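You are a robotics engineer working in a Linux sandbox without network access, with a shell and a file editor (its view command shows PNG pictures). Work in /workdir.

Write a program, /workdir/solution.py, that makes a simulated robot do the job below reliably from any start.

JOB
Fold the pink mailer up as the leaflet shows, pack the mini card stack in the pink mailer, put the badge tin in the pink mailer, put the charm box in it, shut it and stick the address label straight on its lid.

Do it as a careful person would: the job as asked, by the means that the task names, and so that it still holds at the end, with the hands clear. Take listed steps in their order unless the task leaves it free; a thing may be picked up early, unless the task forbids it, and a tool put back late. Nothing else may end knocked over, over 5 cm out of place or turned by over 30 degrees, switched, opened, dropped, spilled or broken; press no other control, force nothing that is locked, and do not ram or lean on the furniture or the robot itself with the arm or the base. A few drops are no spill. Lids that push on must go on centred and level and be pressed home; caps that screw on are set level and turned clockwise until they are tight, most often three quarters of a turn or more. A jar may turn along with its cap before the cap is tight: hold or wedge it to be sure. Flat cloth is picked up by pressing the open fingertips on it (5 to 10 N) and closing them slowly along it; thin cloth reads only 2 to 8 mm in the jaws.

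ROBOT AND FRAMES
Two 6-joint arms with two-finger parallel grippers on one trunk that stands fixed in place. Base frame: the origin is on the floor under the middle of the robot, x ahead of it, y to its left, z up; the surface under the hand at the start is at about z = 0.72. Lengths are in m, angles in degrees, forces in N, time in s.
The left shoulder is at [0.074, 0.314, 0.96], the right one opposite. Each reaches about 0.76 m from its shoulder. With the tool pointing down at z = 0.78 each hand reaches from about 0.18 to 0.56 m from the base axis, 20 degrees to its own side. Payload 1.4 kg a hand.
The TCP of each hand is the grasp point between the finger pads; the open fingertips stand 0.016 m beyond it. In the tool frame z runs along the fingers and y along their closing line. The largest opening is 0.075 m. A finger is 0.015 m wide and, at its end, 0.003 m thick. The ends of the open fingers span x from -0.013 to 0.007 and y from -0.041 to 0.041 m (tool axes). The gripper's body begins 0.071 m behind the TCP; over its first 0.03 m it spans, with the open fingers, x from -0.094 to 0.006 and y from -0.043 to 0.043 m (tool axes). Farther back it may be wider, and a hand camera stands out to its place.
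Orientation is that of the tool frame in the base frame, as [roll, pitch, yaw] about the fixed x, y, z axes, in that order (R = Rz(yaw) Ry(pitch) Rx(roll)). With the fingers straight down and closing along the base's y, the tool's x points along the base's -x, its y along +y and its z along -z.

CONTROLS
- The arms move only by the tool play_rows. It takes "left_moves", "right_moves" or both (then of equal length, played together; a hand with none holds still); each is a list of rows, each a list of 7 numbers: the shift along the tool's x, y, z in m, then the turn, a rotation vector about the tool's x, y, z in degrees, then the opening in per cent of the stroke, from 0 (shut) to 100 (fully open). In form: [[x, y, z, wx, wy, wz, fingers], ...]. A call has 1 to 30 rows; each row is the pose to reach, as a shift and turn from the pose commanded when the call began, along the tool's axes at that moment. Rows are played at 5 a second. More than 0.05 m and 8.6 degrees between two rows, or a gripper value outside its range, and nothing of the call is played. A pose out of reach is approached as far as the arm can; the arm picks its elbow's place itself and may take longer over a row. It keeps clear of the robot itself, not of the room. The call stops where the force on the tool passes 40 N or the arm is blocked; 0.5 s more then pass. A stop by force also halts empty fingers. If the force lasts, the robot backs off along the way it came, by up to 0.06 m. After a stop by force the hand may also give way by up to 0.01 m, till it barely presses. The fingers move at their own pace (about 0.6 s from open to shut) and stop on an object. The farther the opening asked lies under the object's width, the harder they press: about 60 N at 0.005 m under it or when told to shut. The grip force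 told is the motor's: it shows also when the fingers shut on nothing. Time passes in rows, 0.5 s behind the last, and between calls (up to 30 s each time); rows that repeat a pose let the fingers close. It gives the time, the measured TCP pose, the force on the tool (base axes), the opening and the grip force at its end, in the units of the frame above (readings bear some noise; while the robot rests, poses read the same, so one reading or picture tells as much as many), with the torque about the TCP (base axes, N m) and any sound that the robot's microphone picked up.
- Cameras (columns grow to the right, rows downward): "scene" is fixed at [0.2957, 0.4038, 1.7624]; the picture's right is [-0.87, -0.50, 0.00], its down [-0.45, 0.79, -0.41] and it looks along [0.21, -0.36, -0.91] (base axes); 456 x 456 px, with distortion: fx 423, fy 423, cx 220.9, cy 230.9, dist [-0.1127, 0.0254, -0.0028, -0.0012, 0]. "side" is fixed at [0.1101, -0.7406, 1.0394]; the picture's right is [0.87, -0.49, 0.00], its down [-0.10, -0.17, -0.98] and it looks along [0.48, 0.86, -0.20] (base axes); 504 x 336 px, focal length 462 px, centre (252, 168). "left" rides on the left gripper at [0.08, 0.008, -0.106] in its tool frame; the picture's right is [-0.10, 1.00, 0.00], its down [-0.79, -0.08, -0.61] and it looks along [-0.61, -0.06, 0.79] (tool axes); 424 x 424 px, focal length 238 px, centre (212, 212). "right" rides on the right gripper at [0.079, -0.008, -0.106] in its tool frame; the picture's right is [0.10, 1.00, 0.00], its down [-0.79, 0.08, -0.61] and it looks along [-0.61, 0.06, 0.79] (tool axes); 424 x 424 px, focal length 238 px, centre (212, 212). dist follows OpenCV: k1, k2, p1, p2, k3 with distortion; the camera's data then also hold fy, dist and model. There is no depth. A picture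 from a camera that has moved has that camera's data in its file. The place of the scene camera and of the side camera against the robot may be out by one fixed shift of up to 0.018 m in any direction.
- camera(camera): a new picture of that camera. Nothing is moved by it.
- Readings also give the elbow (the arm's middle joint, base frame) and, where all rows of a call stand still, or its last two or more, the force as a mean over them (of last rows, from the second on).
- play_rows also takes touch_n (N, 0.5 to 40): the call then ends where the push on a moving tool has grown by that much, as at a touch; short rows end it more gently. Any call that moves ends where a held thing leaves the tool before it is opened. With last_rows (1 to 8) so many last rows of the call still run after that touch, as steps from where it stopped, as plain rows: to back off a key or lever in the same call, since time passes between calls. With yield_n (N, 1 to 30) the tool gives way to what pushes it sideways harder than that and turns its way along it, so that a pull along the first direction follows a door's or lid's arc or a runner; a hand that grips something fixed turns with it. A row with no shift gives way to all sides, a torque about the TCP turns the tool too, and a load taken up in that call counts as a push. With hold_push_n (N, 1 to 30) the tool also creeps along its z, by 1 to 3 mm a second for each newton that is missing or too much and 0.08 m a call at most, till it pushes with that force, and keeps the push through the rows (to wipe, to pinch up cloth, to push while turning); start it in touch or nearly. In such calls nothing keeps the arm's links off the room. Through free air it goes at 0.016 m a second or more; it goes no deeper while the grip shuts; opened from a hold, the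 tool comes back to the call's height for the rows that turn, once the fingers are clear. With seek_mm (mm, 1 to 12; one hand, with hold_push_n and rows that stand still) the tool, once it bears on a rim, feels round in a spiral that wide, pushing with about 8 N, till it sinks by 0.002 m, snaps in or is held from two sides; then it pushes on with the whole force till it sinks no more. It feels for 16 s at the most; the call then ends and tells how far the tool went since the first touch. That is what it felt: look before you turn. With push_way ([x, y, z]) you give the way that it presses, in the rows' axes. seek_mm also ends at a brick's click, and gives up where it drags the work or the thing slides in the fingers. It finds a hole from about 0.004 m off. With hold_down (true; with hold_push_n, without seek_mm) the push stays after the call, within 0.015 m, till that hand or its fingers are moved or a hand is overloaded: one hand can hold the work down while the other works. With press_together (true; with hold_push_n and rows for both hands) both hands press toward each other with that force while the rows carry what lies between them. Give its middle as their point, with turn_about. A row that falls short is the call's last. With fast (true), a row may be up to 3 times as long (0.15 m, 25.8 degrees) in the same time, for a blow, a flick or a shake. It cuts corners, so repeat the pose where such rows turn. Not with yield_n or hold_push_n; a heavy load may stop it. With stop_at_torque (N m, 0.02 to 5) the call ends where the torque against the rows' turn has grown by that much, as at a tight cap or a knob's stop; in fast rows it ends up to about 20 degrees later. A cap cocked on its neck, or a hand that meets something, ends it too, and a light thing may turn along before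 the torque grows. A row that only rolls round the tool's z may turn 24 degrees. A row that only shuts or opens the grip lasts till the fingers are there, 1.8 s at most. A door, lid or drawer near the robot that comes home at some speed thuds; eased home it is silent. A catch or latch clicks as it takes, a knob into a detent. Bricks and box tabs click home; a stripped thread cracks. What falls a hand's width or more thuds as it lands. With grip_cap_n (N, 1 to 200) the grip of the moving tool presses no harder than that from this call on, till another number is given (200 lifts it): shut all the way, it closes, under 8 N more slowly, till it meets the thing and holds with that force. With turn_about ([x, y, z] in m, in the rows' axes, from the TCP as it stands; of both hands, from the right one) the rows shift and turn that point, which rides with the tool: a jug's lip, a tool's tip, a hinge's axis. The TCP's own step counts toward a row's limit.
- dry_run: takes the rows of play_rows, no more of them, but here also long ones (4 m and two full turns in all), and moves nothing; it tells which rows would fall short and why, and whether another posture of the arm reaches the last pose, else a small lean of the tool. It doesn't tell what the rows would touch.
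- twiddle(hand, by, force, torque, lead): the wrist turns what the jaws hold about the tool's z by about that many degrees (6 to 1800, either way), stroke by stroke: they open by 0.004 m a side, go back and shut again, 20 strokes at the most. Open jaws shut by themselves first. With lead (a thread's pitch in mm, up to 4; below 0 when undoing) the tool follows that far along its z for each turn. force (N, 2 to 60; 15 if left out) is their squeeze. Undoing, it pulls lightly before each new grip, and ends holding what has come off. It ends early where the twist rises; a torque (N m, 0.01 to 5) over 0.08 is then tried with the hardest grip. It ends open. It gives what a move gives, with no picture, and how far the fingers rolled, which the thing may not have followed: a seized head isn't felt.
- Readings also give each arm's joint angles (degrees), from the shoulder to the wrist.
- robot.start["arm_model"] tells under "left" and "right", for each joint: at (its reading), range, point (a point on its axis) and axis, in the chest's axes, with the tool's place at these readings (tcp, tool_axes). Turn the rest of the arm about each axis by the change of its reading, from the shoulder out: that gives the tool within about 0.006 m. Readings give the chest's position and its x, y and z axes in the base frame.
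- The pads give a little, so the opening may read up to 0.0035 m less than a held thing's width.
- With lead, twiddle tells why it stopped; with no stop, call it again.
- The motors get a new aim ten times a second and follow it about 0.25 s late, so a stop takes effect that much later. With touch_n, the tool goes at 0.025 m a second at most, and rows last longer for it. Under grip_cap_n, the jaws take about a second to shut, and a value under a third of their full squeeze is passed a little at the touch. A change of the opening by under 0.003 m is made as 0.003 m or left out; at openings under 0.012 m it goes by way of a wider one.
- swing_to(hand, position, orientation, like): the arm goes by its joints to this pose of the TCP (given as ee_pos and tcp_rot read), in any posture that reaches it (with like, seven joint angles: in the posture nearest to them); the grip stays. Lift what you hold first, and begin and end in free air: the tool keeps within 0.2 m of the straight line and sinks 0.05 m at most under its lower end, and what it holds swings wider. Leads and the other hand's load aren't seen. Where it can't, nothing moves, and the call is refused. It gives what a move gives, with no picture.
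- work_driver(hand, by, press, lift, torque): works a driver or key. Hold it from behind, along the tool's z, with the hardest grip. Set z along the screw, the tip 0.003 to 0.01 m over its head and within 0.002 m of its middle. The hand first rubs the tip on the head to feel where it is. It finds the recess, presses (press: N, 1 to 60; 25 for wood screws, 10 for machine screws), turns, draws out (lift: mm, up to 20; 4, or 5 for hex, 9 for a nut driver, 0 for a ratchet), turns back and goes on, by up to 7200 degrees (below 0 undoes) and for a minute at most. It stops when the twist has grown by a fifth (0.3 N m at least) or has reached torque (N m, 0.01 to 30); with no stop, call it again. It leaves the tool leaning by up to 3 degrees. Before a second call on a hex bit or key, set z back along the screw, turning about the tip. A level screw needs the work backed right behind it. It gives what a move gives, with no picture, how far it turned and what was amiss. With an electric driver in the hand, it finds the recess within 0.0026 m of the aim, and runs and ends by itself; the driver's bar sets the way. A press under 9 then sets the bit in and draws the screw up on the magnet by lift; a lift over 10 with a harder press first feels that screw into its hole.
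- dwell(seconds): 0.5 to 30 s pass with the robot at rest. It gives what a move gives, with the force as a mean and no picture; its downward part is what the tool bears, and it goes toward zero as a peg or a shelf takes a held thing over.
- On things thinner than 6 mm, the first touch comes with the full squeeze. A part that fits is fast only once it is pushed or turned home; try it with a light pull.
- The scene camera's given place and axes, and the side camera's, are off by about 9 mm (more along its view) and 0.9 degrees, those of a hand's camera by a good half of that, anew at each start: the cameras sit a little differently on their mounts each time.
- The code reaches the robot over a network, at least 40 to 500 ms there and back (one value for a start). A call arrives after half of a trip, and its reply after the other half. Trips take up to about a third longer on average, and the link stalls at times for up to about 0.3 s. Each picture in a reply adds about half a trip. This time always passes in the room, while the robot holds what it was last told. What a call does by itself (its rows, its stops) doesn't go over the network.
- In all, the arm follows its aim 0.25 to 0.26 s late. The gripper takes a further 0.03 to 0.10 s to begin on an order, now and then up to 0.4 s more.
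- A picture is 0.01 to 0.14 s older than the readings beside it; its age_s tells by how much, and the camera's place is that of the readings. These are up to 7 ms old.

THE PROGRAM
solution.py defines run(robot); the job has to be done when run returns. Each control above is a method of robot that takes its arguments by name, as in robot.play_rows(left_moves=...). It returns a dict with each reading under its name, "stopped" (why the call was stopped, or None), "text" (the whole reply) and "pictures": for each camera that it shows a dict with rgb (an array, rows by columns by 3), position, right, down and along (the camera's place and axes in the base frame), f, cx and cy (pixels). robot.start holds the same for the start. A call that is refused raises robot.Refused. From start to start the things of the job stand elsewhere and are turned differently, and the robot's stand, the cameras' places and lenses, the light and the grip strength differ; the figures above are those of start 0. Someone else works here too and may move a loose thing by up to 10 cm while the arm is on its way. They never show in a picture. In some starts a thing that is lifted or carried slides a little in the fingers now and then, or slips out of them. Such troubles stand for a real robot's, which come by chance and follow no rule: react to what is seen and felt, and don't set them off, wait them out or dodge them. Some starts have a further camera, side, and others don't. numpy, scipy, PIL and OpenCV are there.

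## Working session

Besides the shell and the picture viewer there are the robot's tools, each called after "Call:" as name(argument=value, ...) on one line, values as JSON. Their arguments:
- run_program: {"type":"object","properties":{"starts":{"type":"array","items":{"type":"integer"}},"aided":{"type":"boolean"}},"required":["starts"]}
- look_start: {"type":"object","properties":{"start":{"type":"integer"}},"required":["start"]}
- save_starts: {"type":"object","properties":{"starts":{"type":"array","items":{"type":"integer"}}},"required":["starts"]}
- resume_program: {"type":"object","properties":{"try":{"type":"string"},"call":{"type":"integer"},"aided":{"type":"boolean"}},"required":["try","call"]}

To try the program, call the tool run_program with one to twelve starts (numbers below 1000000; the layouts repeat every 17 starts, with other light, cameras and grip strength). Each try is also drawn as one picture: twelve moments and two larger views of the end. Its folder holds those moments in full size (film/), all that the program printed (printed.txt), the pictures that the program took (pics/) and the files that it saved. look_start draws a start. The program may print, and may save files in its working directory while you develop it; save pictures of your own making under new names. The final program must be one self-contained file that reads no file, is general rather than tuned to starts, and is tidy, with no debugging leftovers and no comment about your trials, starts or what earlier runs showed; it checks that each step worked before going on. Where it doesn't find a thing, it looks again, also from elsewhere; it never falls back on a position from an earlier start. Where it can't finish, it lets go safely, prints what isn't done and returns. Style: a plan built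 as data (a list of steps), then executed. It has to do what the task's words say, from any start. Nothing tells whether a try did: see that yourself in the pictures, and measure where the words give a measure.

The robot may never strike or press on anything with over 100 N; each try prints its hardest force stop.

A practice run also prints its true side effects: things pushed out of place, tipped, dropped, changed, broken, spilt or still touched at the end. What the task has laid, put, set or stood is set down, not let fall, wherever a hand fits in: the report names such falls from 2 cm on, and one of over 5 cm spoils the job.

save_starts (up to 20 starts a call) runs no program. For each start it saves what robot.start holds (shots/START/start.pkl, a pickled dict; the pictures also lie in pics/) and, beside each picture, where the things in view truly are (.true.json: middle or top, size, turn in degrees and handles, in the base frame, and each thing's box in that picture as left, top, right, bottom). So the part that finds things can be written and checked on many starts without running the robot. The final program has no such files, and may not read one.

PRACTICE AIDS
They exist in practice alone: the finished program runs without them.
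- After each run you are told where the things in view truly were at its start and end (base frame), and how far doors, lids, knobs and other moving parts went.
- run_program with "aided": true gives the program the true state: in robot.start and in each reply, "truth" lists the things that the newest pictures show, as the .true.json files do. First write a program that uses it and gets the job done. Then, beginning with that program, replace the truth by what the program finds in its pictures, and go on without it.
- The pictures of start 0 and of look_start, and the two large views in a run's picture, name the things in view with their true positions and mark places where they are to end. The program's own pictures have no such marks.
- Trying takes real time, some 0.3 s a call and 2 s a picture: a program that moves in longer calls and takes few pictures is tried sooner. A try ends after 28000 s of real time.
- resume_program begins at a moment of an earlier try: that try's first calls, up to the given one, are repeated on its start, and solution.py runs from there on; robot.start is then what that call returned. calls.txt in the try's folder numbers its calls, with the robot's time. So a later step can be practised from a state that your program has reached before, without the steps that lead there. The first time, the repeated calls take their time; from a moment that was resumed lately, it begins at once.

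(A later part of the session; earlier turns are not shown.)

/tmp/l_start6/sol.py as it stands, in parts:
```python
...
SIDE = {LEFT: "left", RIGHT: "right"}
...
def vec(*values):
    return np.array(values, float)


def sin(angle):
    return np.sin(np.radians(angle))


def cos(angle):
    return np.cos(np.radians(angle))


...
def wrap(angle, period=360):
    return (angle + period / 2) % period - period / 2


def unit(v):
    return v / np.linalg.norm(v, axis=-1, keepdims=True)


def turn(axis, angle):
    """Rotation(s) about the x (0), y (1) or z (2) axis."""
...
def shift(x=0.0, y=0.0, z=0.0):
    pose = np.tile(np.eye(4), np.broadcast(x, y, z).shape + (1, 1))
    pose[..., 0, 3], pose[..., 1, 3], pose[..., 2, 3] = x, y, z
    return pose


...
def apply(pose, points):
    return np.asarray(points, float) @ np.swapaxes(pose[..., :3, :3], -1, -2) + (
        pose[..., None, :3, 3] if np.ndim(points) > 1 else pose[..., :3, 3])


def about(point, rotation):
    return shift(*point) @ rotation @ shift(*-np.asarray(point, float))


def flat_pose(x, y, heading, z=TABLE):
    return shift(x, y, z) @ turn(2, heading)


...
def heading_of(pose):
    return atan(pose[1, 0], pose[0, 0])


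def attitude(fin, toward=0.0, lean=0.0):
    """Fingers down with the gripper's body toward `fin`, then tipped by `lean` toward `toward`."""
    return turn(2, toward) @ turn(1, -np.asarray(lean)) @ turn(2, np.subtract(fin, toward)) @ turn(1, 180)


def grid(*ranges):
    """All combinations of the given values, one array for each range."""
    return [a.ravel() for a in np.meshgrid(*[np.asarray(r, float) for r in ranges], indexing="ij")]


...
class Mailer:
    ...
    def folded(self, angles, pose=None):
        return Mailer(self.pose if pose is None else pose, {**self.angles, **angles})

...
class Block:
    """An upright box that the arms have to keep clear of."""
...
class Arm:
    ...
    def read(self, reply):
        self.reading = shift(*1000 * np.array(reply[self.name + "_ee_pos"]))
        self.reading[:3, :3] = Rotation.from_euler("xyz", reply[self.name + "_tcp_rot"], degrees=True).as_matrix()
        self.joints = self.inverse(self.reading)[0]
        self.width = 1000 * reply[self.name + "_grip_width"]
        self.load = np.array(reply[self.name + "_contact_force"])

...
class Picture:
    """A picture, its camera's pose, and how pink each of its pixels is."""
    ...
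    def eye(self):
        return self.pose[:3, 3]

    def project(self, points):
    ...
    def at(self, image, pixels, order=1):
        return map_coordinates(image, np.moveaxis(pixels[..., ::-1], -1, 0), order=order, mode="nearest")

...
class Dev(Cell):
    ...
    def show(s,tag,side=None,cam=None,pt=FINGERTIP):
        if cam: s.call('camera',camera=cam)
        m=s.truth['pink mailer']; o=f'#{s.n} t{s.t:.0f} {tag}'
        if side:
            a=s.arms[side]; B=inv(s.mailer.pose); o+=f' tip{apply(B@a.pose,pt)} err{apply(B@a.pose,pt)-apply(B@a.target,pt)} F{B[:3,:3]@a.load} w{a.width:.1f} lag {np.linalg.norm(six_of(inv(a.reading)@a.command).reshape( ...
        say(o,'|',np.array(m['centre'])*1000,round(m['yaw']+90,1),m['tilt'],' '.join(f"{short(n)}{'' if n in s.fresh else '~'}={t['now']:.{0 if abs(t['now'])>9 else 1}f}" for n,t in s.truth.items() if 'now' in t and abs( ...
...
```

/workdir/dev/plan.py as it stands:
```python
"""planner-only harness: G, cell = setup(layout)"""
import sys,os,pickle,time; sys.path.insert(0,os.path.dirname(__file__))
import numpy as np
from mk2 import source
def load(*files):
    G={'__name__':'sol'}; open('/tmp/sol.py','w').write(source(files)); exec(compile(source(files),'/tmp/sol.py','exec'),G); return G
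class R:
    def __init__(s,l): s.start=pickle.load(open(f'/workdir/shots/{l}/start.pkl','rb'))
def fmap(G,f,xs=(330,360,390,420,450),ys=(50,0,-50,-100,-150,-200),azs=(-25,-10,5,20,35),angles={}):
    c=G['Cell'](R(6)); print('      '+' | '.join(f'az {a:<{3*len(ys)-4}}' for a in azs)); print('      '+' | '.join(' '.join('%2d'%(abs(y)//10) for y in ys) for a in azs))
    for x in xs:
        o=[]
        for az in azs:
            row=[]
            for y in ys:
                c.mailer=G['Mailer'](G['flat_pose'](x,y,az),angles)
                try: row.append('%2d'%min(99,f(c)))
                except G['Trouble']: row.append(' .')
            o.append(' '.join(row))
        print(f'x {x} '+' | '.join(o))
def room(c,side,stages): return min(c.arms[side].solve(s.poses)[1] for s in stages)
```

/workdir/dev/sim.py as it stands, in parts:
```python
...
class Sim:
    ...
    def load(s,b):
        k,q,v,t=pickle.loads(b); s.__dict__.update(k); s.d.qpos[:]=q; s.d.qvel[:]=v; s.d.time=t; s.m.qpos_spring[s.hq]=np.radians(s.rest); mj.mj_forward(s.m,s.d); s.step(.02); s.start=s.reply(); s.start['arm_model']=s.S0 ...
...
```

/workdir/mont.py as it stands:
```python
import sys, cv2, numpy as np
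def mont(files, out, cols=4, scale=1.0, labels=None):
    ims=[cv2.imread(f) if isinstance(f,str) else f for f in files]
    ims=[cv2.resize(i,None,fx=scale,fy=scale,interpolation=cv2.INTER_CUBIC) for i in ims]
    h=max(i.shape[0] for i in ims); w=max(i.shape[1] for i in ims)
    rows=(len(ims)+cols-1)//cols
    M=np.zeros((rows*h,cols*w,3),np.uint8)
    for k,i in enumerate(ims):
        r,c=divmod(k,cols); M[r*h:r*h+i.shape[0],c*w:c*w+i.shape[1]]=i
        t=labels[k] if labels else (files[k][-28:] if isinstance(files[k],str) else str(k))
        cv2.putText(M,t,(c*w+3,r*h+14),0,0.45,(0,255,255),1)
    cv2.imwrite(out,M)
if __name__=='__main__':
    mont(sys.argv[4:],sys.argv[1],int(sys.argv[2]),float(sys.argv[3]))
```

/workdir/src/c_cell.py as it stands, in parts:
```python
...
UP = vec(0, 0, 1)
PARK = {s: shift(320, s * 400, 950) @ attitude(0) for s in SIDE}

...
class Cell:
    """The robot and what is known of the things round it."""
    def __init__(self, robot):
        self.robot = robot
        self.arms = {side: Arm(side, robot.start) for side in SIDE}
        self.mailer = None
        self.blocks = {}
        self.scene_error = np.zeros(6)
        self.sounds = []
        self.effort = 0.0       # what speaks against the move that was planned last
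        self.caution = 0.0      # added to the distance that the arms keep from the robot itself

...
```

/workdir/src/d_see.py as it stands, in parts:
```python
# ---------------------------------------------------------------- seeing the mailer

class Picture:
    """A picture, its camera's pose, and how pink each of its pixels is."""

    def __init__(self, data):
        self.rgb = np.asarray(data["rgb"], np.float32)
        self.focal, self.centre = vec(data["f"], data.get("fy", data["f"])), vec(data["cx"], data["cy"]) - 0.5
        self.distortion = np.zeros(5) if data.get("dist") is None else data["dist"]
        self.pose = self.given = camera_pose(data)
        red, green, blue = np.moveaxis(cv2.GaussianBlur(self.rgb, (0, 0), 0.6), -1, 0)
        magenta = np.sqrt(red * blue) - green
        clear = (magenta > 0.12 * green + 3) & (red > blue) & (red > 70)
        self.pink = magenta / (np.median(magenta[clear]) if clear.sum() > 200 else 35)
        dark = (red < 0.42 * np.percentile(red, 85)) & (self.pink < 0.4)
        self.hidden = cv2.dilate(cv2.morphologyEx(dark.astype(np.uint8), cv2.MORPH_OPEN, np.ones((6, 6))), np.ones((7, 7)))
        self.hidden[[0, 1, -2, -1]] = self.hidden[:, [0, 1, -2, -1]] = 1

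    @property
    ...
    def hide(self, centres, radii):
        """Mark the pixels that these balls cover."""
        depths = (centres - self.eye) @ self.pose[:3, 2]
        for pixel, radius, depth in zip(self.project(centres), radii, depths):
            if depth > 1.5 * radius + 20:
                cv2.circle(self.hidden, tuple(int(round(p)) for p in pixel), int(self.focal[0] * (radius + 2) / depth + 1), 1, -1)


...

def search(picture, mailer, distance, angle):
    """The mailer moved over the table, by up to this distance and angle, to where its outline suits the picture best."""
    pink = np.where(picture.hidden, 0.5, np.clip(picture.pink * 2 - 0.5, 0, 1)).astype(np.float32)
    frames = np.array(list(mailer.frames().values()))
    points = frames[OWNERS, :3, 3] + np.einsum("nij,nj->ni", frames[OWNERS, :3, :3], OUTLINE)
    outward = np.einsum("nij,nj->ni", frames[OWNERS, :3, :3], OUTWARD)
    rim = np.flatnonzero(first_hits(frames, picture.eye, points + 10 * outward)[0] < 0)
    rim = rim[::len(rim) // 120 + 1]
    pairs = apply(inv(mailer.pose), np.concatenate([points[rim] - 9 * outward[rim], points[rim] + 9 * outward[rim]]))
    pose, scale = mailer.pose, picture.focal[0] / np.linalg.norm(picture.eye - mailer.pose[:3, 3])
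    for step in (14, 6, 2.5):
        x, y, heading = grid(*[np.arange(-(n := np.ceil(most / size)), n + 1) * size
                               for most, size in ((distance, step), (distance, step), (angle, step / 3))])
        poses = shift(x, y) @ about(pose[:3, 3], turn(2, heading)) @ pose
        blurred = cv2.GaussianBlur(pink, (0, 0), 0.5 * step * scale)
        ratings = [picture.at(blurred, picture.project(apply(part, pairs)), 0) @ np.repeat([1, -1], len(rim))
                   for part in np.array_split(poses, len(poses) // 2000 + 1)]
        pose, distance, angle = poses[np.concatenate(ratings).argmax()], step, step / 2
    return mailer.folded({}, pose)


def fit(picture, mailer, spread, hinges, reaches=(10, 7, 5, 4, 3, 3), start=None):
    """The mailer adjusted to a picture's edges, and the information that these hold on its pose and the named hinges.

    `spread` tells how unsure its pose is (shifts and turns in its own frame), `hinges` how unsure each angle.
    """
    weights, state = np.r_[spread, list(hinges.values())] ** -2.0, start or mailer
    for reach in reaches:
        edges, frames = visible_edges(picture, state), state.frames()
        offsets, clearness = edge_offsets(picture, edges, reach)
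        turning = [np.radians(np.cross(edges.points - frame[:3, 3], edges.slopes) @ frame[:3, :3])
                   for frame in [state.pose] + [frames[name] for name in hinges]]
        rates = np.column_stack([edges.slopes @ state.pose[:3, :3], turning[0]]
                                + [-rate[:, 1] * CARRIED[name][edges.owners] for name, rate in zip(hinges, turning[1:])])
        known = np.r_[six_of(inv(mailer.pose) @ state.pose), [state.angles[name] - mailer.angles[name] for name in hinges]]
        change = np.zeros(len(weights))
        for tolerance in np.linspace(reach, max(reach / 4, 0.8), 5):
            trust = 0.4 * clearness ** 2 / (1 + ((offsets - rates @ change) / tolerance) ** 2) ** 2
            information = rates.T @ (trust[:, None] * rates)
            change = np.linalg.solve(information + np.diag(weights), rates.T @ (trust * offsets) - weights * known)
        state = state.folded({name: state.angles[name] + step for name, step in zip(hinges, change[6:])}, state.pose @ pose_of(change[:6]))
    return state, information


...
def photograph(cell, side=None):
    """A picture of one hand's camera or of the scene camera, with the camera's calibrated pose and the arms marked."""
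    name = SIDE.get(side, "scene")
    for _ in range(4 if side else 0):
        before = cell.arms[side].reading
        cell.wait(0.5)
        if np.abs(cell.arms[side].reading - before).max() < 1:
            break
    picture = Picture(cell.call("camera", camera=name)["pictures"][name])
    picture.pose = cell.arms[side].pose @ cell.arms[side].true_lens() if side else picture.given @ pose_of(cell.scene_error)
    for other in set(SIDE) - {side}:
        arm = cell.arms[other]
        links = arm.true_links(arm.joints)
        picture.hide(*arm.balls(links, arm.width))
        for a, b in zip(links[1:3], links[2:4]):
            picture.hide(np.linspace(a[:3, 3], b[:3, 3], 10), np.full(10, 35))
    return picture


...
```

View /workdir/v/a.png

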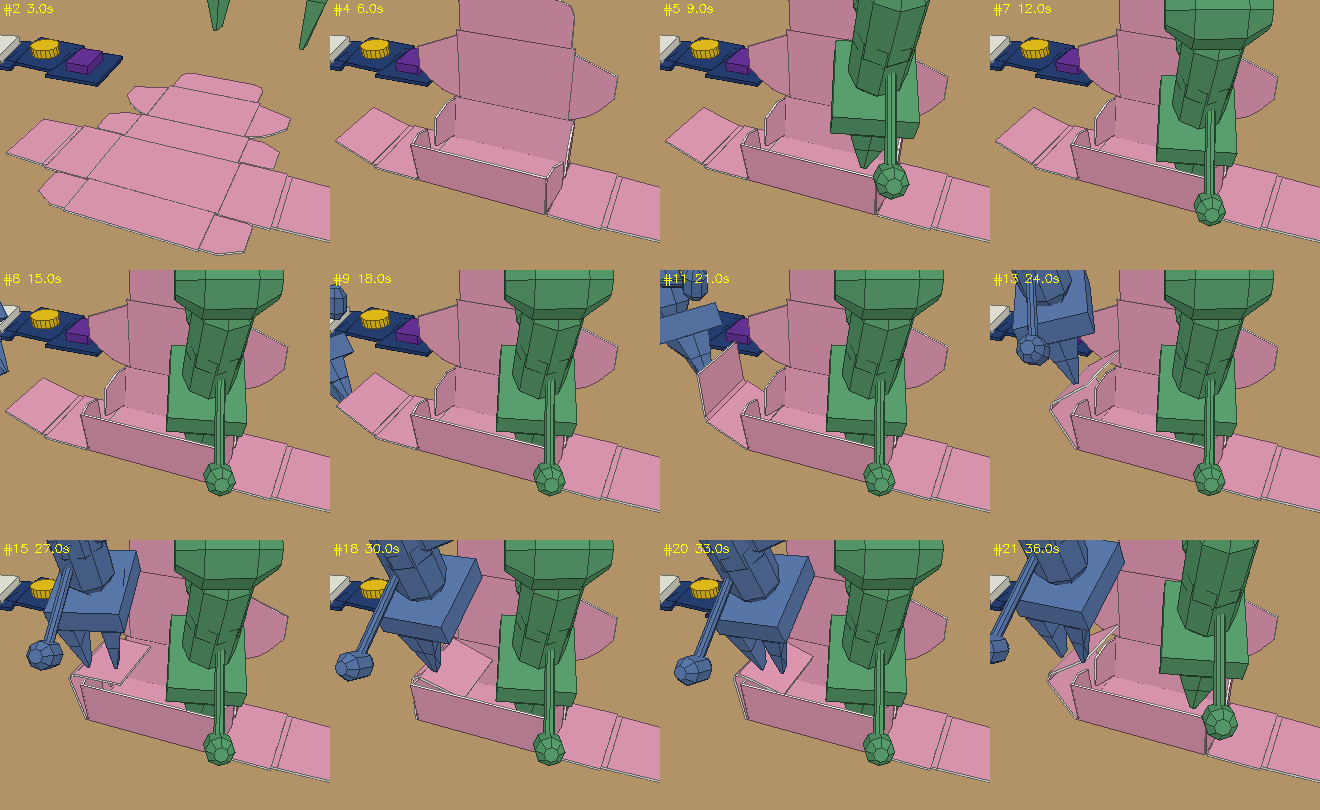

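```bash
cd /workdir && cat dev/top.py; cat dev/see.py; ls shots/0 shots/0/pics; python3 - <<'E'
import json
d=json.load(open('/workdir/shots/0/pics/'+sorted(x for x in __import__('os').listdir('/workdir/shots/0/pics') if 'scene' in x and 'true' in x)[0]))
for t in (d if isinstance(d,list) else d.get('things',d)):
    if 'pink mailer ' not in t['name']: print(t)
E
```

```text
import numpy as np,cv2,pickle,json
def project(c,P):
    d=np.asarray(P,float)-np.array(c['position']); z=d@np.array(c['along']); x=d@np.array(c['right'])/z; y=d@np.array(c['down'])/z
    if c.get('dist') is not None:
        k1,k2,p1,p2,k3=c['dist']; r=x*x+y*y; g=1+r*(k1+r*(k2+r*k3)); x,y=x*g+2*p1*x*y+p2*(r+2*x*x),y*g+p1*(r+2*y*y)+2*p2*x*y
    return np.stack([c['cx']+c['f']*x,c['cy']+c.get('fy',c['f'])*y],-1)
def top(c,z=0.72,res=0.003,X=(0.1,0.9),Y=(-0.65,0.65)):
    xs=np.arange(X[1],X[0],-res); ys=np.arange(Y[1],Y[0],-res)
    P=np.stack(np.broadcast_arrays(xs[:,None],ys[None,:],z),-1)
    uv=project(c,P).astype('float32')
    return cv2.remap(np.ascontiguousarray(c['rgb']).astype('uint8'),uv[...,0],uv[...,1],cv2.INTER_LINEAR)
if __name__=='__main__':
    ims=[]
    for s in range(17):
        S=pickle.load(open(f'shots/{s}/start.pkl','rb')); im=top(S['pictures']['scene'],res=0.0035)[...,::-1].copy()
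        for x in (0.2,0.4,0.6,0.8):
            for y in (-0.4,-0.2,0,0.2,0.4): cv2.drawMarker(im,(int((0.65-y)/0.0035),int((0.9-x)/0.0035)),(0,255,0),0,5)
        cv2.putText(im,str(s),(5,20),0,0.7,(0,255,255),2); ims.append(im)
    ims+=[ims[0]*0]*3
    cv2.imwrite('v/a.png',np.vstack([np.hstack(ims[i:i+4]) for i in range(0,20,4)]))
"""offline vision harness"""
import sys,os,pickle,json,time,glob; sys.path.insert(0,os.path.dirname(__file__)); sys.path.insert(0,'/workdir')
from plan import load,R
globals().update({k:v for k,v in load().items() if k!='__name__'})
from mont import mont
np.set_printoptions(precision=1,suppress=True,linewidth=200)
def draw(p,m,k=2,reach=3):
    im=p.rgb.copy(); im[p.hidden>0]=im[p.hidden>0]*.6+(0,0,60); im=cv2.resize(im.astype('uint8'),None,fx=k,fy=k,interpolation=cv2.INTER_CUBIC)[...,::-1].copy()
    e=visible_edges(p,m); o,c=edge_offsets(p,e,reach)
    for q,oo,cc in zip(e.pixels,o,c): cv2.circle(im,tuple(int(v) for v in ((q+.5)*k-.5)*8),10,(0,160,0) if cc>.4 and abs(oo)<1.5 else (0,255,255) if cc>.4 else (0,0,255),-1,cv2.LINE_AA,3)
    return im
def from_png(f):
    d=json.load(open(f[:-4]+'.json')); d['rgb']=cv2.imread(f)[...,::-1].copy(); return d
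shots/0:
pics
start.pkl

shots/0/pics:
000_left.json
000_left.png
000_left.true.json
000_right.json
000_right.png
000_right.true.json
000_scene.json
000_scene.png
000_scene.true.json
000_side.json
000_side.png
000_side.true.json
{'name': 'pink mailer', 'centre': [0.454, 0.009, 0.721], 'size': [0.176, 0.103, 0.003], 'yaw': -91.0, 'tilt': 0, 'foot_top_z': [0.72, 0.723], 'box': [207, 212, 274, 285]}
{'name': 'mini card stack', 'centre': [0.682, 0.254, 0.734], 'size': [0.085, 0.054, 0.016], 'yaw': -122.0, 'tilt': 0, 'foot_top_z': [0.726, 0.742], 'box': [97, 265, 136, 299]}
{'name': 'badge tin', 'centre': [0.597, 0.292, 0.734], 'size': [0.052, 0.052, 0.016], 'yaw': -136.0, 'tilt': 0, 'foot_top_z': [0.726, 0.742], 'box': [124, 299, 146, 321]}
{'name': 'charm box', 'centre': [0.543, 0.369, 0.734], 'size': [0.062, 0.042, 0.016], 'yaw': -131.0, 'tilt': 0, 'foot_top_z': [0.726, 0.742], 'box': [121, 336, 152, 362]}
{'name': 'address label', 'centre': [0.491, -0.324, 0.795], 'size': [0.054, 0.078, 0.0], 'yaw': -122.0, 'tilt': 0, 'foot_top_z': [0.795, 0.796], 'box': [272, 122, 302, 150]}
```

```bash
cd /workdir && python3 dev/top.py
```

```text
(no output)
```

View /workdir/v/a.png

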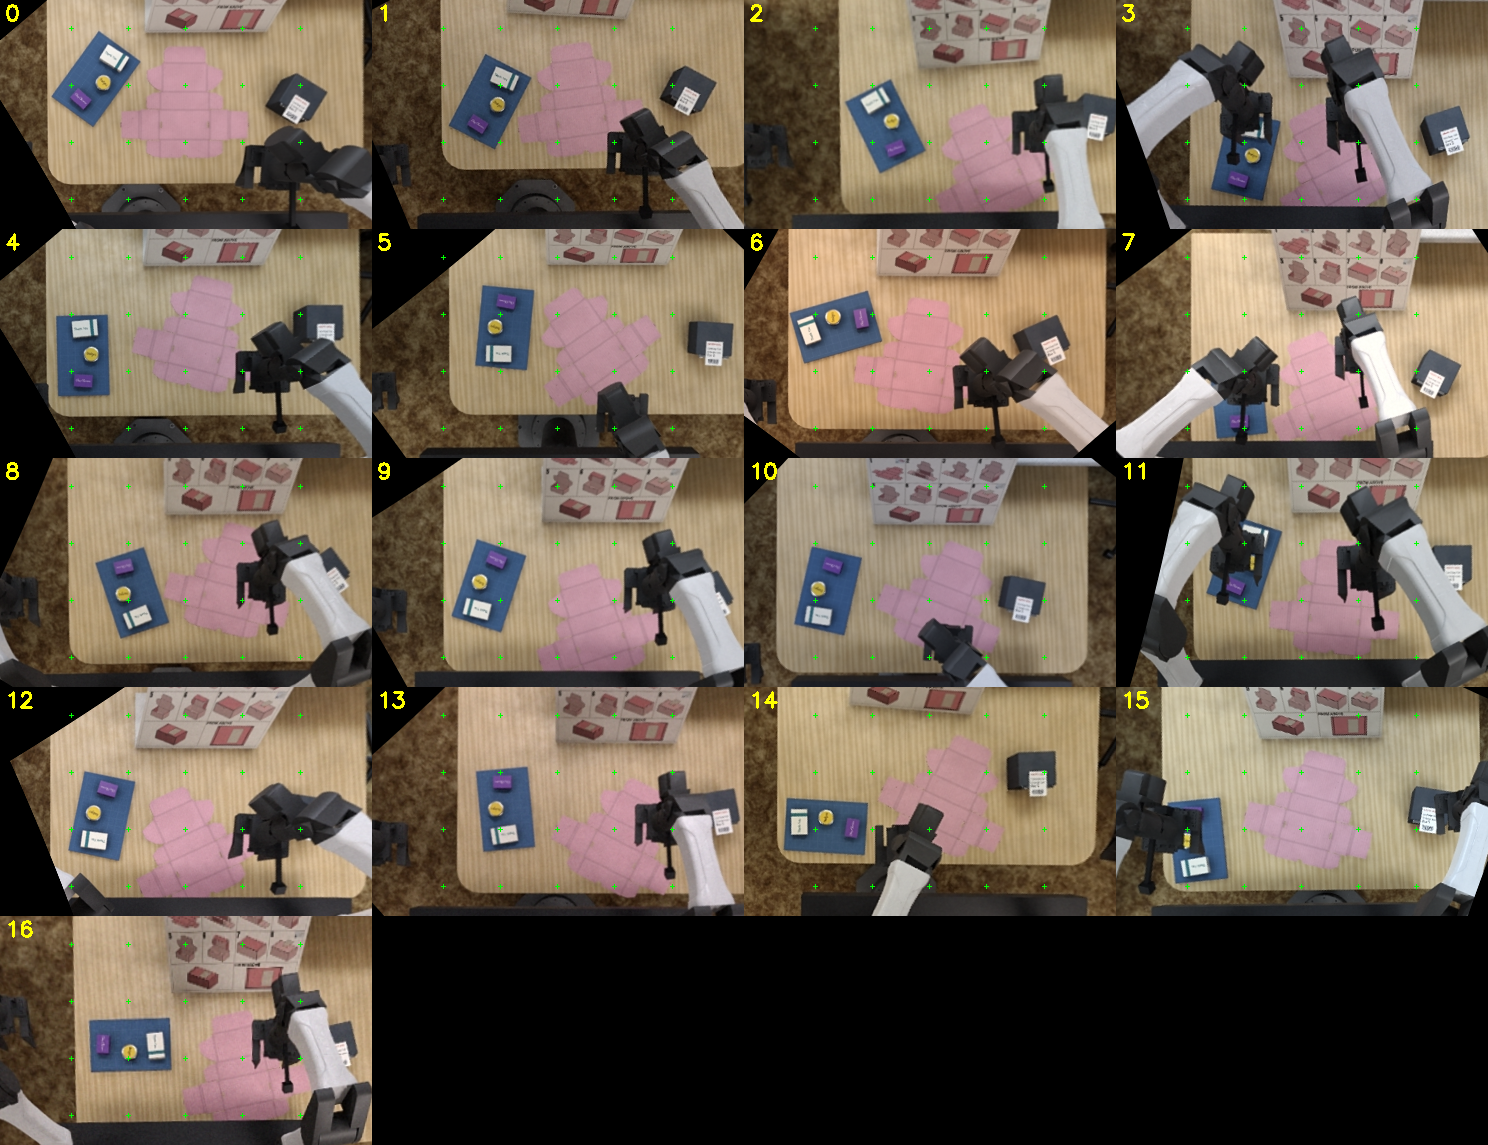

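```bash
cd /workdir && cat > dev/g1.py <<'E'
from see import *
def truth(s):
    D={}
    for p in glob.glob(f'/workdir/shots/{s}/pics/*.true.json'):
        d=json.load(open(p))
        for t in (d if isinstance(d,list) else d.get('things',d)): D[t['name']]=t
    return D
if __name__=='__main__':
  for s in range(17):
    S=pickle.load(open(f'/workdir/shots/{s}/start.pkl','rb')); T=truth(s); p=Picture(S['pictures']['scene'])
    def col(pts): return np.median(np.stack([p.at(p.rgb[...,k],p.project(pts)) for k in range(3)],-1),0)
    def P(n): t=T[n]; return flat_pose(1000*t['centre'][0],1000*t['centre'][1],t['yaw']+90,1000*t['foot_top_z'][1])
    g=lambda xs,ys,z=0:np.stack(grid(xs,ys,[z]),-1)
    M=P('pink mailer'); o={'wood':col(apply(M,g(range(130,230,10),(-175,-160,160,175)))),'pink':col(apply(M,g(range(-50,230,20),(-50,0,50))))}
    if 'address label' in T: L=P('address label'); o['label']=col(apply(L,g(range(-20,21,5),range(-12,13,4)))); o['feeder']=col(apply(L,g(range(60,90,5),range(-35,36,8))))
    for n in('badge tin','charm box','mini card stack'):
        if n in T: o[n[:3]]=col(apply(P(n),g(range(-10,11,4),range(-10,11,4))))
    if 'badge tin' in T: o['mat']=col(apply(P('badge tin'),np.array([(52*cos(a),52*sin(a),-16) for a in range(0,360,15)])))
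    print(s,p.eye.round(),' '.join(f'{k}{v.astype(int)}' for k,v in o.items()))
E
cd dev && python3 g1.py; ls ../runs/038_start6/pics | head
```

```text
0 [ 296.  404. 1762.] wood[191 168 136] pink[199 151 163] label[201 197 197] feeder[59 64 73] bad[203 176  76] cha[112  74 152] min[235 234 228] mat[ 59  84 119]
1 [ 334.  169. 1819.] wood[163 140 108] pink[175 131 140] label[112 112 112] feeder[61 64 69] bad[81 81 74] cha[ 81  51 112] min[129 147 147] mat[48 64 89]
2 [ 193.  -97. 1815.] wood[158 142 114] pink[190 146 156] label[201 203 203] feeder[63 69 78] bad[190 171 121] cha[ 99  73 142] min[223 224 215] mat[ 54  78 107]
3 [  38. -194. 1744.] wood[149 139 128] pink[162 124 140] label[226 229 237] feeder[72 82 99] bad[173 152  58] cha[ 85  55 127] min[20 20 22] mat[ 45  68 100]
4 [ 261.  297. 1779.] wood[173 159 133] pink[179 142 158] label[191 197 202] feeder[58 65 76] bad[181 167  66] cha[ 89  61 134] min[198 206 205] mat[ 49  73 107]
5 [ 548.   -5. 1884.] wood[170 150 117] pink[184 141 153] label[195 195 195] feeder[61 66 75] bad[175 152  55] cha[ 93  61 132] min[202 200 192] mat[ 50  74 105]
6 [ 237.  252. 1784.] wood[200 162 120] pink[214 149 152] label[225 204 195] feeder[67 65 69] bad[237 193  72] cha[133  89 150] min[253 234 213] mat[ 71  90 117]
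7 [ 183. -162. 1771.] wood[61 58 60] pink[217 165 174] label[252 246 241] feeder[ 87  92 101] bad[37 34 33] cha[59 40 79] min[75 76 78] mat[39 38 37]
8 [ 122.   76. 1776.] wood[171 151 122] pink[183 137 146] label[130 117 103] feeder[58 61 69] bad[51 73 98] cha[ 62  74 106] min[210 204 194] mat[ 55  77 103]
9 [ 214.   76. 1828.] wood[172 152 117] pink[191 146 160] label[203 206 212] feeder[204 207 213] bad[199 184  96] cha[111  84 156] min[223 223 216] mat[ 56  80 116]
10 [ 450.   93. 1795.] wood[139 127 106] pink[173 136 156] label[200 202 213] feeder[56 64 78] bad[174 157  67] cha[ 94  66 143] min[190 197 201] mat[ 50  77 118]
11 [ 101.  -42. 1722.] wood[144 136 116] pink[180 140 151] label[195 199 203] feeder[117 122 127] bad[34 49 50] cha[44 45 77] min[30 32 33] mat[50 68 95]
12 [ 196.  411. 1758.] wood[199 172 138] pink[206 156 169] label[37 36 36] feeder[63 61 63] bad[218 189  81] cha[122  87 161] min[242 236 228] mat[ 65  91 126]
13 [ 267.  -14. 1832.] wood[197 169 141] pink[193 144 155] label[208 197 200] feeder[75 74 82] bad[121 124 111] cha[104  78 140] min[215 204 199] mat[ 61  82 110]
14 [ 343.  316. 1814.] wood[178 154 113] pink[187 142 145] label[187 181 169] feeder[63 67 70] bad[45 62 76] cha[62 59 93] min[209 208 190] mat[57 80 99]
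15 [ 260. -211. 1813.] wood[190 179 149] pink[196 160 178] label[215 225 232] feeder[64 75 89] bad[197 183  81] cha[47 50 60] min[222 233 230] mat[38 39 41]
16 [  35.  -66. 1790.] wood[111  97  80] pink[202 150 160] label[210 205 208] feeder[72 74 83] bad[212 180  72] cha[115  74 147] min[226 218 208] mat[ 59  82 115]
000_left.json
000_left.png
000_right.json
000_right.png
000_scene.json
000_scene.png
000_side.json
000_side.png
003_scene.json
003_scene.png
```

```bash
cd /workdir && python3 mont.py v/a.png 3 1.1 shots/3/pics/000_left.png shots/7/pics/000_left.png shots/15/pics/000_left.png shots/15/pics/000_right.png shots/6/pics/000_side.png runs/038_start6/pics/003_scene.png
```

```text
(no output)
```

View /workdir/v/a.png

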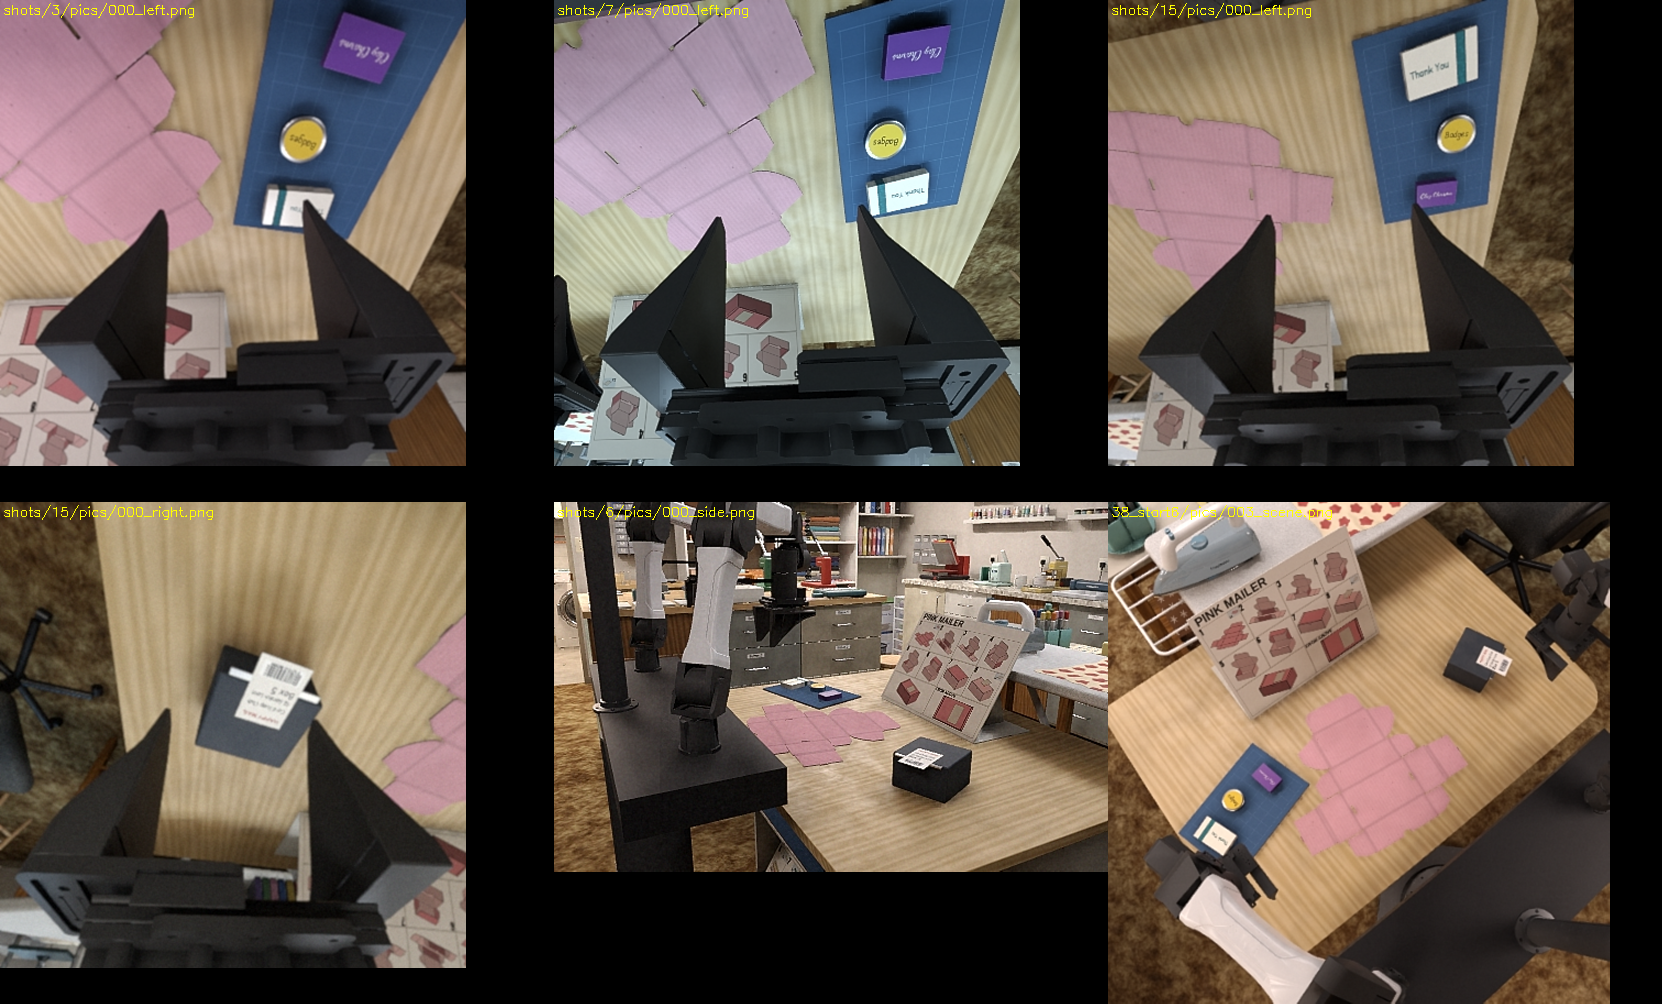

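```bash
cd /workdir && git mv src/e_fold.py src/f_fold.py 2>/dev/null || mv src/e_fold.py src/f_fold.py
python3 - <<'E'
s=open('/workdir/src/d_see.py').read()
s=s.replace('''        self.pink = magenta / (np.median(magenta[clear]) if clear.sum() > 200 else 35)
''','''        self.pink = magenta / (np.median(magenta[clear]) if clear.sum() > 200 else 35)
        self.cast = np.median(self.rgb[clear], axis=0) / COLOURS["pink"] if clear.sum() > 200 else np.ones(3)
''')
s=s.replace('''# ---------------------------------------------------------------- seeing the mailer

''','''# ---------------------------------------------------------------- seeing the mailer

COLOURS = {"pink": (190, 146, 158), "wood": (175, 155, 122), "white": (205, 205, 205), "paper": (160, 156, 150),
           "slate": (62, 66, 75), "blue": (55, 79, 110), "yellow": (195, 172, 68), "purple": (102, 70, 142),
           "teal": (50, 115, 118), "black": (32, 32, 33), "floor": (75, 58, 38), "red": (150, 85, 85)}


''')
old=s[s.index('    pose, scale = mailer.pose, picture.focal[0]'):s.index('def fit(')]
s=s.replace(old,'''    return mailer.folded({}, scan(picture, mailer.pose, (distance, distance, angle), (14, 6, 2.5), 170,
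                                  lambda step: [(pink, pairs, np.repeat([1, -1], len(rim)))])[0])


''')
s=s.replace('''def search(picture''','''def scan(picture, pose, ranges, steps, radius, template):
    """The pose, within ranges of x, y and heading, at which a template's points meet the highest values, and their sum.

    For each step's size the template gives images, points in the thing's frame, and their weights.
    """
    scale = picture.focal[0] / np.linalg.norm(picture.eye - pose[:3, 3])
    for step in steps:
        sizes = vec(step, step, np.degrees(step / radius))
        x, y, heading = grid(*[np.arange(-n, n + 1) * size for n, size in zip(np.ceil(ranges / sizes), sizes)])
        poses, ratings = shift(x, y) @ about(pose[:3, 3], turn(2, heading)) @ pose, 0
        for image, points, weights in template(step):
            blurred = cv2.GaussianBlur(image, (0, 0), max(0.5 * step * scale, 0.6))
            ratings += np.concatenate([picture.at(blurred, picture.project(apply(part, points)), int(step * scale < 1.5)) @ weights
                                       for part in np.array_split(poses, len(poses) // 2000 + 1)])
        pose, ranges = poses[ratings.argmax()], 1.4 * sizes * (np.asarray(ranges) > 0)
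    return pose, ratings.max()


def search(picture''')
s=s.replace('''    picture.pose = cell.arms[side].pose @''','''    picture.cast = cell.casts.setdefault(name, picture.cast)
    picture.pose = cell.arms[side].pose @''')
s=s.replace('''        self.hidden[[0, 1, -2, -1]] = self.hidden[:, [0, 1, -2, -1]] = 1
''','''        self.covered = np.pad(np.zeros(np.subtract(red.shape, 4), np.uint8), 2, constant_values=1)
        self.hidden |= self.covered
''')
s=s.replace('''                cv2.circle(self.hidden, tuple(int(round(p)) for p in pixel), int(self.focal[0] * (radius + 2) / depth + 1), 1, -1)
''','''                cv2.circle(self.covered, tuple(int(round(p)) for p in pixel), int(self.focal[0] * (radius + 2) / depth + 1), 1, -1)
        self.hidden |= self.covered
''')
open('/workdir/src/d_see.py','w').write(s)
s=open('/workdir/src/c_cell.py').read()
s=s.replace('''        self.blocks = {}
''','''        self.blocks = {}        # what the arms keep clear of
        self.places = {}        # where the other things were last seen
        self.casts = {}         # each camera's colour cast
''')
s=s.replace("PARK = {s: shift(320, s * 400, 950) @ attitude(0) for s in SIDE}","PARK = {s: shift(270, s * 520, 950) @ attitude(s * 20) for s in SIDE}")
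open('/workdir/src/c_cell.py','w').write(s)
E
cat > src/e_things.py <<'E'
# ---------------------------------------------------------------- seeing the other things

Face = namedtuple("Face", "colours points outward sides", defaults=((1, -1),))
Thing = namedtuple("Thing", "faces size centre ranges")


def rim(corners, height, closed=True):
    """Points along an outline that runs anticlockwise, and their outward directions."""
    corners = np.array(corners, float)
    lines = list(zip(corners, np.roll(corners, -1, 0)))[:len(corners) - 1 + closed]
    gap = sum(np.linalg.norm(b - a) for a, b in lines) / 36
    spots = [(*(a + (b - a) * (k + 0.5) / n), height, *(unit(b - a)[::-1] * (1, -1)), 0)
             for a, b in lines for n in [max(round(np.linalg.norm(b - a) / gap), 1)] for k in range(n)]
    return np.split(np.array(spots), 2, axis=1)


def oblong(length, width, x=0.0):
    return [(x + a * length / 2, b * width / 2) for a, b in ((-1, -1), (1, -1), (1, 1), (-1, 1))]


def disc(diameter):
    return [(cos(angle) * diameter / 2, sin(angle) * diameter / 2) for angle in range(0, 360, 15)]


MAT_TOP, FEEDER_TOP, ITEM_HEIGHT = 6.0, 75.0, 16.0
LABEL_LENGTH, LABEL_WIDTH = 78.0, 54.0
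ANYWHERE = (330, 650, 90)
THINGS = {
    "mat": Thing([Face(("blue",), *rim(oblong(280, 180), MAT_TOP))], (280, 180, MAT_TOP), 0, ANYWHERE),
    "address label": Thing([Face(("white", "paper"), *rim(oblong(LABEL_LENGTH, LABEL_WIDTH), FEEDER_TOP)),
                            Face(("slate",), *rim([(-8, -59), (104, -59), (104, 59), (-8, 59)], FEEDER_TOP, False), (0.5, 0))],
                           (144, 118, FEEDER_TOP), 32, ANYWHERE),
    "leaflet": Thing([Face(("paper", "white", "red"), *rim([(50, 210), (0, 210), (0, -210), (50, -210)], 4, False), (1, 0)),
                      Face(("wood",), *rim([(0, 210), (0, -210)], 4, False), (-1, 1))], (160, 420, 300), 80, (330, 450, 25)),
    "table's edge": Thing([Face(("wood", "pink", "blue"), *rim([(0, 300), (0, -300)], 0, False))], (0, 0, 0), 0, (330, 0, 15)),
    "mini card stack": Thing([Face(("white", "paper", "teal"), *rim(oblong(85, 54), MAT_TOP + 11))],
                             (85, 54, MAT_TOP + ITEM_HEIGHT), 0, (220, 220, 90)),
    "badge tin": Thing([Face(("yellow",), *rim(disc(42), MAT_TOP + ITEM_HEIGHT))], (52, 52, MAT_TOP + ITEM_HEIGHT), 0, (220, 220, 0)),
    "charm box": Thing([Face(("purple",), *rim(oblong(62, 42), MAT_TOP + 9))], (62, 42, MAT_TOP + ITEM_HEIGHT), 0, (220, 220, 90))}
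ITEMS = ("mini card stack", "badge tin", "charm box")


def likeness(picture, colours):
    """How surely each pixel has one of these colours rather than another one that there is to see."""
    apart = np.log(cv2.GaussianBlur(picture.rgb, (0, 0), 0.5) / picture.cast + 8)[..., None, :] - np.log(np.add(list(COLOURS.values()), 8))
    light = apart.mean(-1)
    squares = ((apart - light[..., None]) ** 2).sum(-1) / 0.12 ** 2 + (light / 0.35) ** 2
    odds = np.exp(squares.min(-1, keepdims=True) - squares)
    return np.where(picture.covered, 0.3, odds @ np.isin(list(COLOURS), colours) / odds.sum(-1)).astype(np.float32)


def locate(picture, name, near, ranges):
    """Where a picture shows a thing, within ranges of x, y and heading from a pose; None if it is not made out there."""
    thing = THINGS[name]
    images = [likeness(picture, face.colours) for face in thing.faces]
    radius = max(np.linalg.norm(thing.faces[0].points[:, :2], axis=1))
    pixel = np.linalg.norm(picture.eye - near[:3, 3]) / picture.focal[0]
    steps = np.geomspace(min(radius / 4, 16), pixel / 5, 5)

    def template(step):
        depth = np.clip(step, 1.6 * pixel, None) + 1.5
        return [(image, np.concatenate([face.points - depth * face.outward, face.points + depth * face.outward]),
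                 np.repeat(face.sides, len(face.points)) / len(face.points)) for image, face in zip(images, thing.faces)]

    pose, rating = scan(picture, near, ranges, steps, radius, template)
    picture.rating = rating / sum(max(face.sides) for face in thing.faces)
    return pose if rating > 0.45 * sum(max(face.sides) for face in thing.faces) else None


def note_place(cell, name, pose):
    thing = THINGS[name]
    cell.places[name] = pose
    if thing.size[2]:
        cell.blocks[name] = Block(pose @ shift(thing.centre, 0, thing.size[2] / 2), thing.size)


def survey(cell, picture, names):
    """Find things in a picture of the whole table; tells which of them it does not show."""
    missing = []
    for name in names:
        near = cell.places.get("mat") if name in ITEMS else None
        ranges = THINGS[name].ranges if near is not None or name not in ITEMS else (*ANYWHERE[:2], THINGS[name].ranges[2])
        pose = locate(picture, name, flat_pose({"leaflet": 780, "table's edge": 150}.get(name, 450), 0, 0) if near is None else near, ranges)
        if pose is None:
            missing.append(name)
        else:
            note_place(cell, name, pose)
    return missing
E
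cat > dev/g2.py <<'E'
from g1 import *
ims=[]
for s in map(int,sys.argv[1:] or range(17)):
    r=R(s); c=Cell(r); T=truth(s); c.call=lambda *a,**k:r.start
    t0=time.time(); p=photograph(c); o=''
    im=cv2.resize(p.rgb.astype('uint8')[...,::-1],None,fx=1,fy=1).copy()
    for n in THINGS:
        miss=survey(c,p,[n]); o+=f' {n.split()[-1][:4]} {p.rating:.2f}'
        if miss: o+='!'; continue
        P=c.places[n]
        for f in THINGS[n].faces:
            for q in p.project(apply(P,f.points)): cv2.circle(im,tuple(int(v) for v in q*8),7,(0,255,0),-1,cv2.LINE_AA,3)
        if n in T: o+=f"{np.r_[P[:2,3]-1000*np.array(T[n]['centre'][:2]),wrap(heading_of(P)-T[n]['yaw']-90*(n=='address label'),180)*(n!='badge tin')].round().astype(int)}".replace('  ',' ')
    print(s,o,f'{time.time()-t0:.0f}s'); ims.append(cv2.resize(im,(330,330),interpolation=cv2.INTER_AREA))
ims+=[ims[0]*0]*(-len(ims)%5); cv2.imwrite('/workdir/v/a.png',np.vstack([np.hstack(ims[i:i+5]) for i in range(0,len(ims),5)]))
E
cd dev && python3 g2.py
```

```text
0  mat 0.96 labe 0.80[10 -2 2] leaf 0.67 edge 0.73 stac 0.87[8 1 0] tin 0.98[7 0 0] box 0.97[ 6 1 -1] 3s
1  mat 0.95 labe 0.85[11 26 2] leaf 0.64 edge 0.74 stac 0.92[ 9 24 1] tin 0.99[ 7 24 0] box 0.98[ 7 24 2] 3s
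2  mat 0.77 labe 0.72[ 6 -24  1] leaf 0.74 edge 0.88 stac 0.89[ -9 -17  1] tin 0.92[ -9 -20  0] box 0.96[ -7 -19  2] 3s
3  mat 0.68 labe 0.81[-3 -7 0] leaf 0.61 edge 0.76 stac 0.18! tin 0.94[0 3 0] box 0.95[-1 6 0] 3s
4  mat 0.94 labe 0.60[ 24 788 -82] leaf 0.67 edge 0.97 stac 0.91[-6 5 0] tin 0.99[-7 5 0] box 0.99[-6 5 1] 3s
5  mat 0.94 labe 0.84[ 2 -2 0] leaf 0.68 edge 0.69 stac 0.89[ 2 -1 0] tin 0.99[ 1 -3 0] box 0.98[ 1 -2 0] 3s
6  mat 0.97 labe 0.79[-1 2 1] leaf 0.64 edge 0.83 stac 0.89[ 6 11 0] tin 0.99[5 9 0] box 0.94[5 7 0] 3s
7  mat 0.31! labe 0.84[-5 14 0] leaf 0.51 edge 0.69 stac 0.85[ -54 -670  54] tin 0.20! box 0.68[-3 4 1] 4s
8  mat 0.77 labe 0.64[-128 680  78] leaf 0.60 edge 0.92 stac 0.90[-20 24  0] tin 0.97[-23 24  0] box 0.95[-22 27  0] 3s
9  mat 0.97 labe 0.63[ -9 794 45] leaf 0.68 edge 0.89 stac 0.90[-1 16 0] tin 0.98[-2 15 0] box 0.97[ 0 15 1] 3s
10  mat 0.87 labe 0.85[-5 13 0] leaf 0.73 edge 0.54 stac 0.89[-2 7 1] tin 0.97[-3 5 0] box 0.98[-2 6 0] 3s
11  mat 0.60 labe 0.55[ 31 -26  1] leaf 0.48 edge 0.90 stac 0.29! tin 0.17! box 0.41! 3s
12  mat 0.97 labe 0.62[-34 674 -89] leaf 0.74 edge 0.83 stac 0.92[ 6 -10  0] tin 0.99[ 5 -10  0] box 0.94[ 7 -10  1] 3s
13  mat 0.92 labe 0.56[-24 10  4] leaf 0.59 edge 0.87 stac 0.88[-19 18 -1] tin 0.95[-20 17  0] box 0.95[-18 16 -2] 3s
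14  mat 0.96 labe 0.86[ 29 -14  1] leaf 0.62 edge 0.57 stac 0.90[34 2 -1] tin 0.98[33 1 0] box 0.97[33 -2 0] 3s
15  mat 0.75 labe 0.58[-1 -8 3] leaf 0.63 edge 0.93 stac 0.83[-11 -1  1] tin 0.20! box 0.24! 3s
16  mat 0.91 labe 0.62[ 41 599 -6] leaf 0.55 edge 0.90 stac 0.88[1 2 1] tin 0.95[0 2 0] box 0.94[-1 3 3] 3s
```

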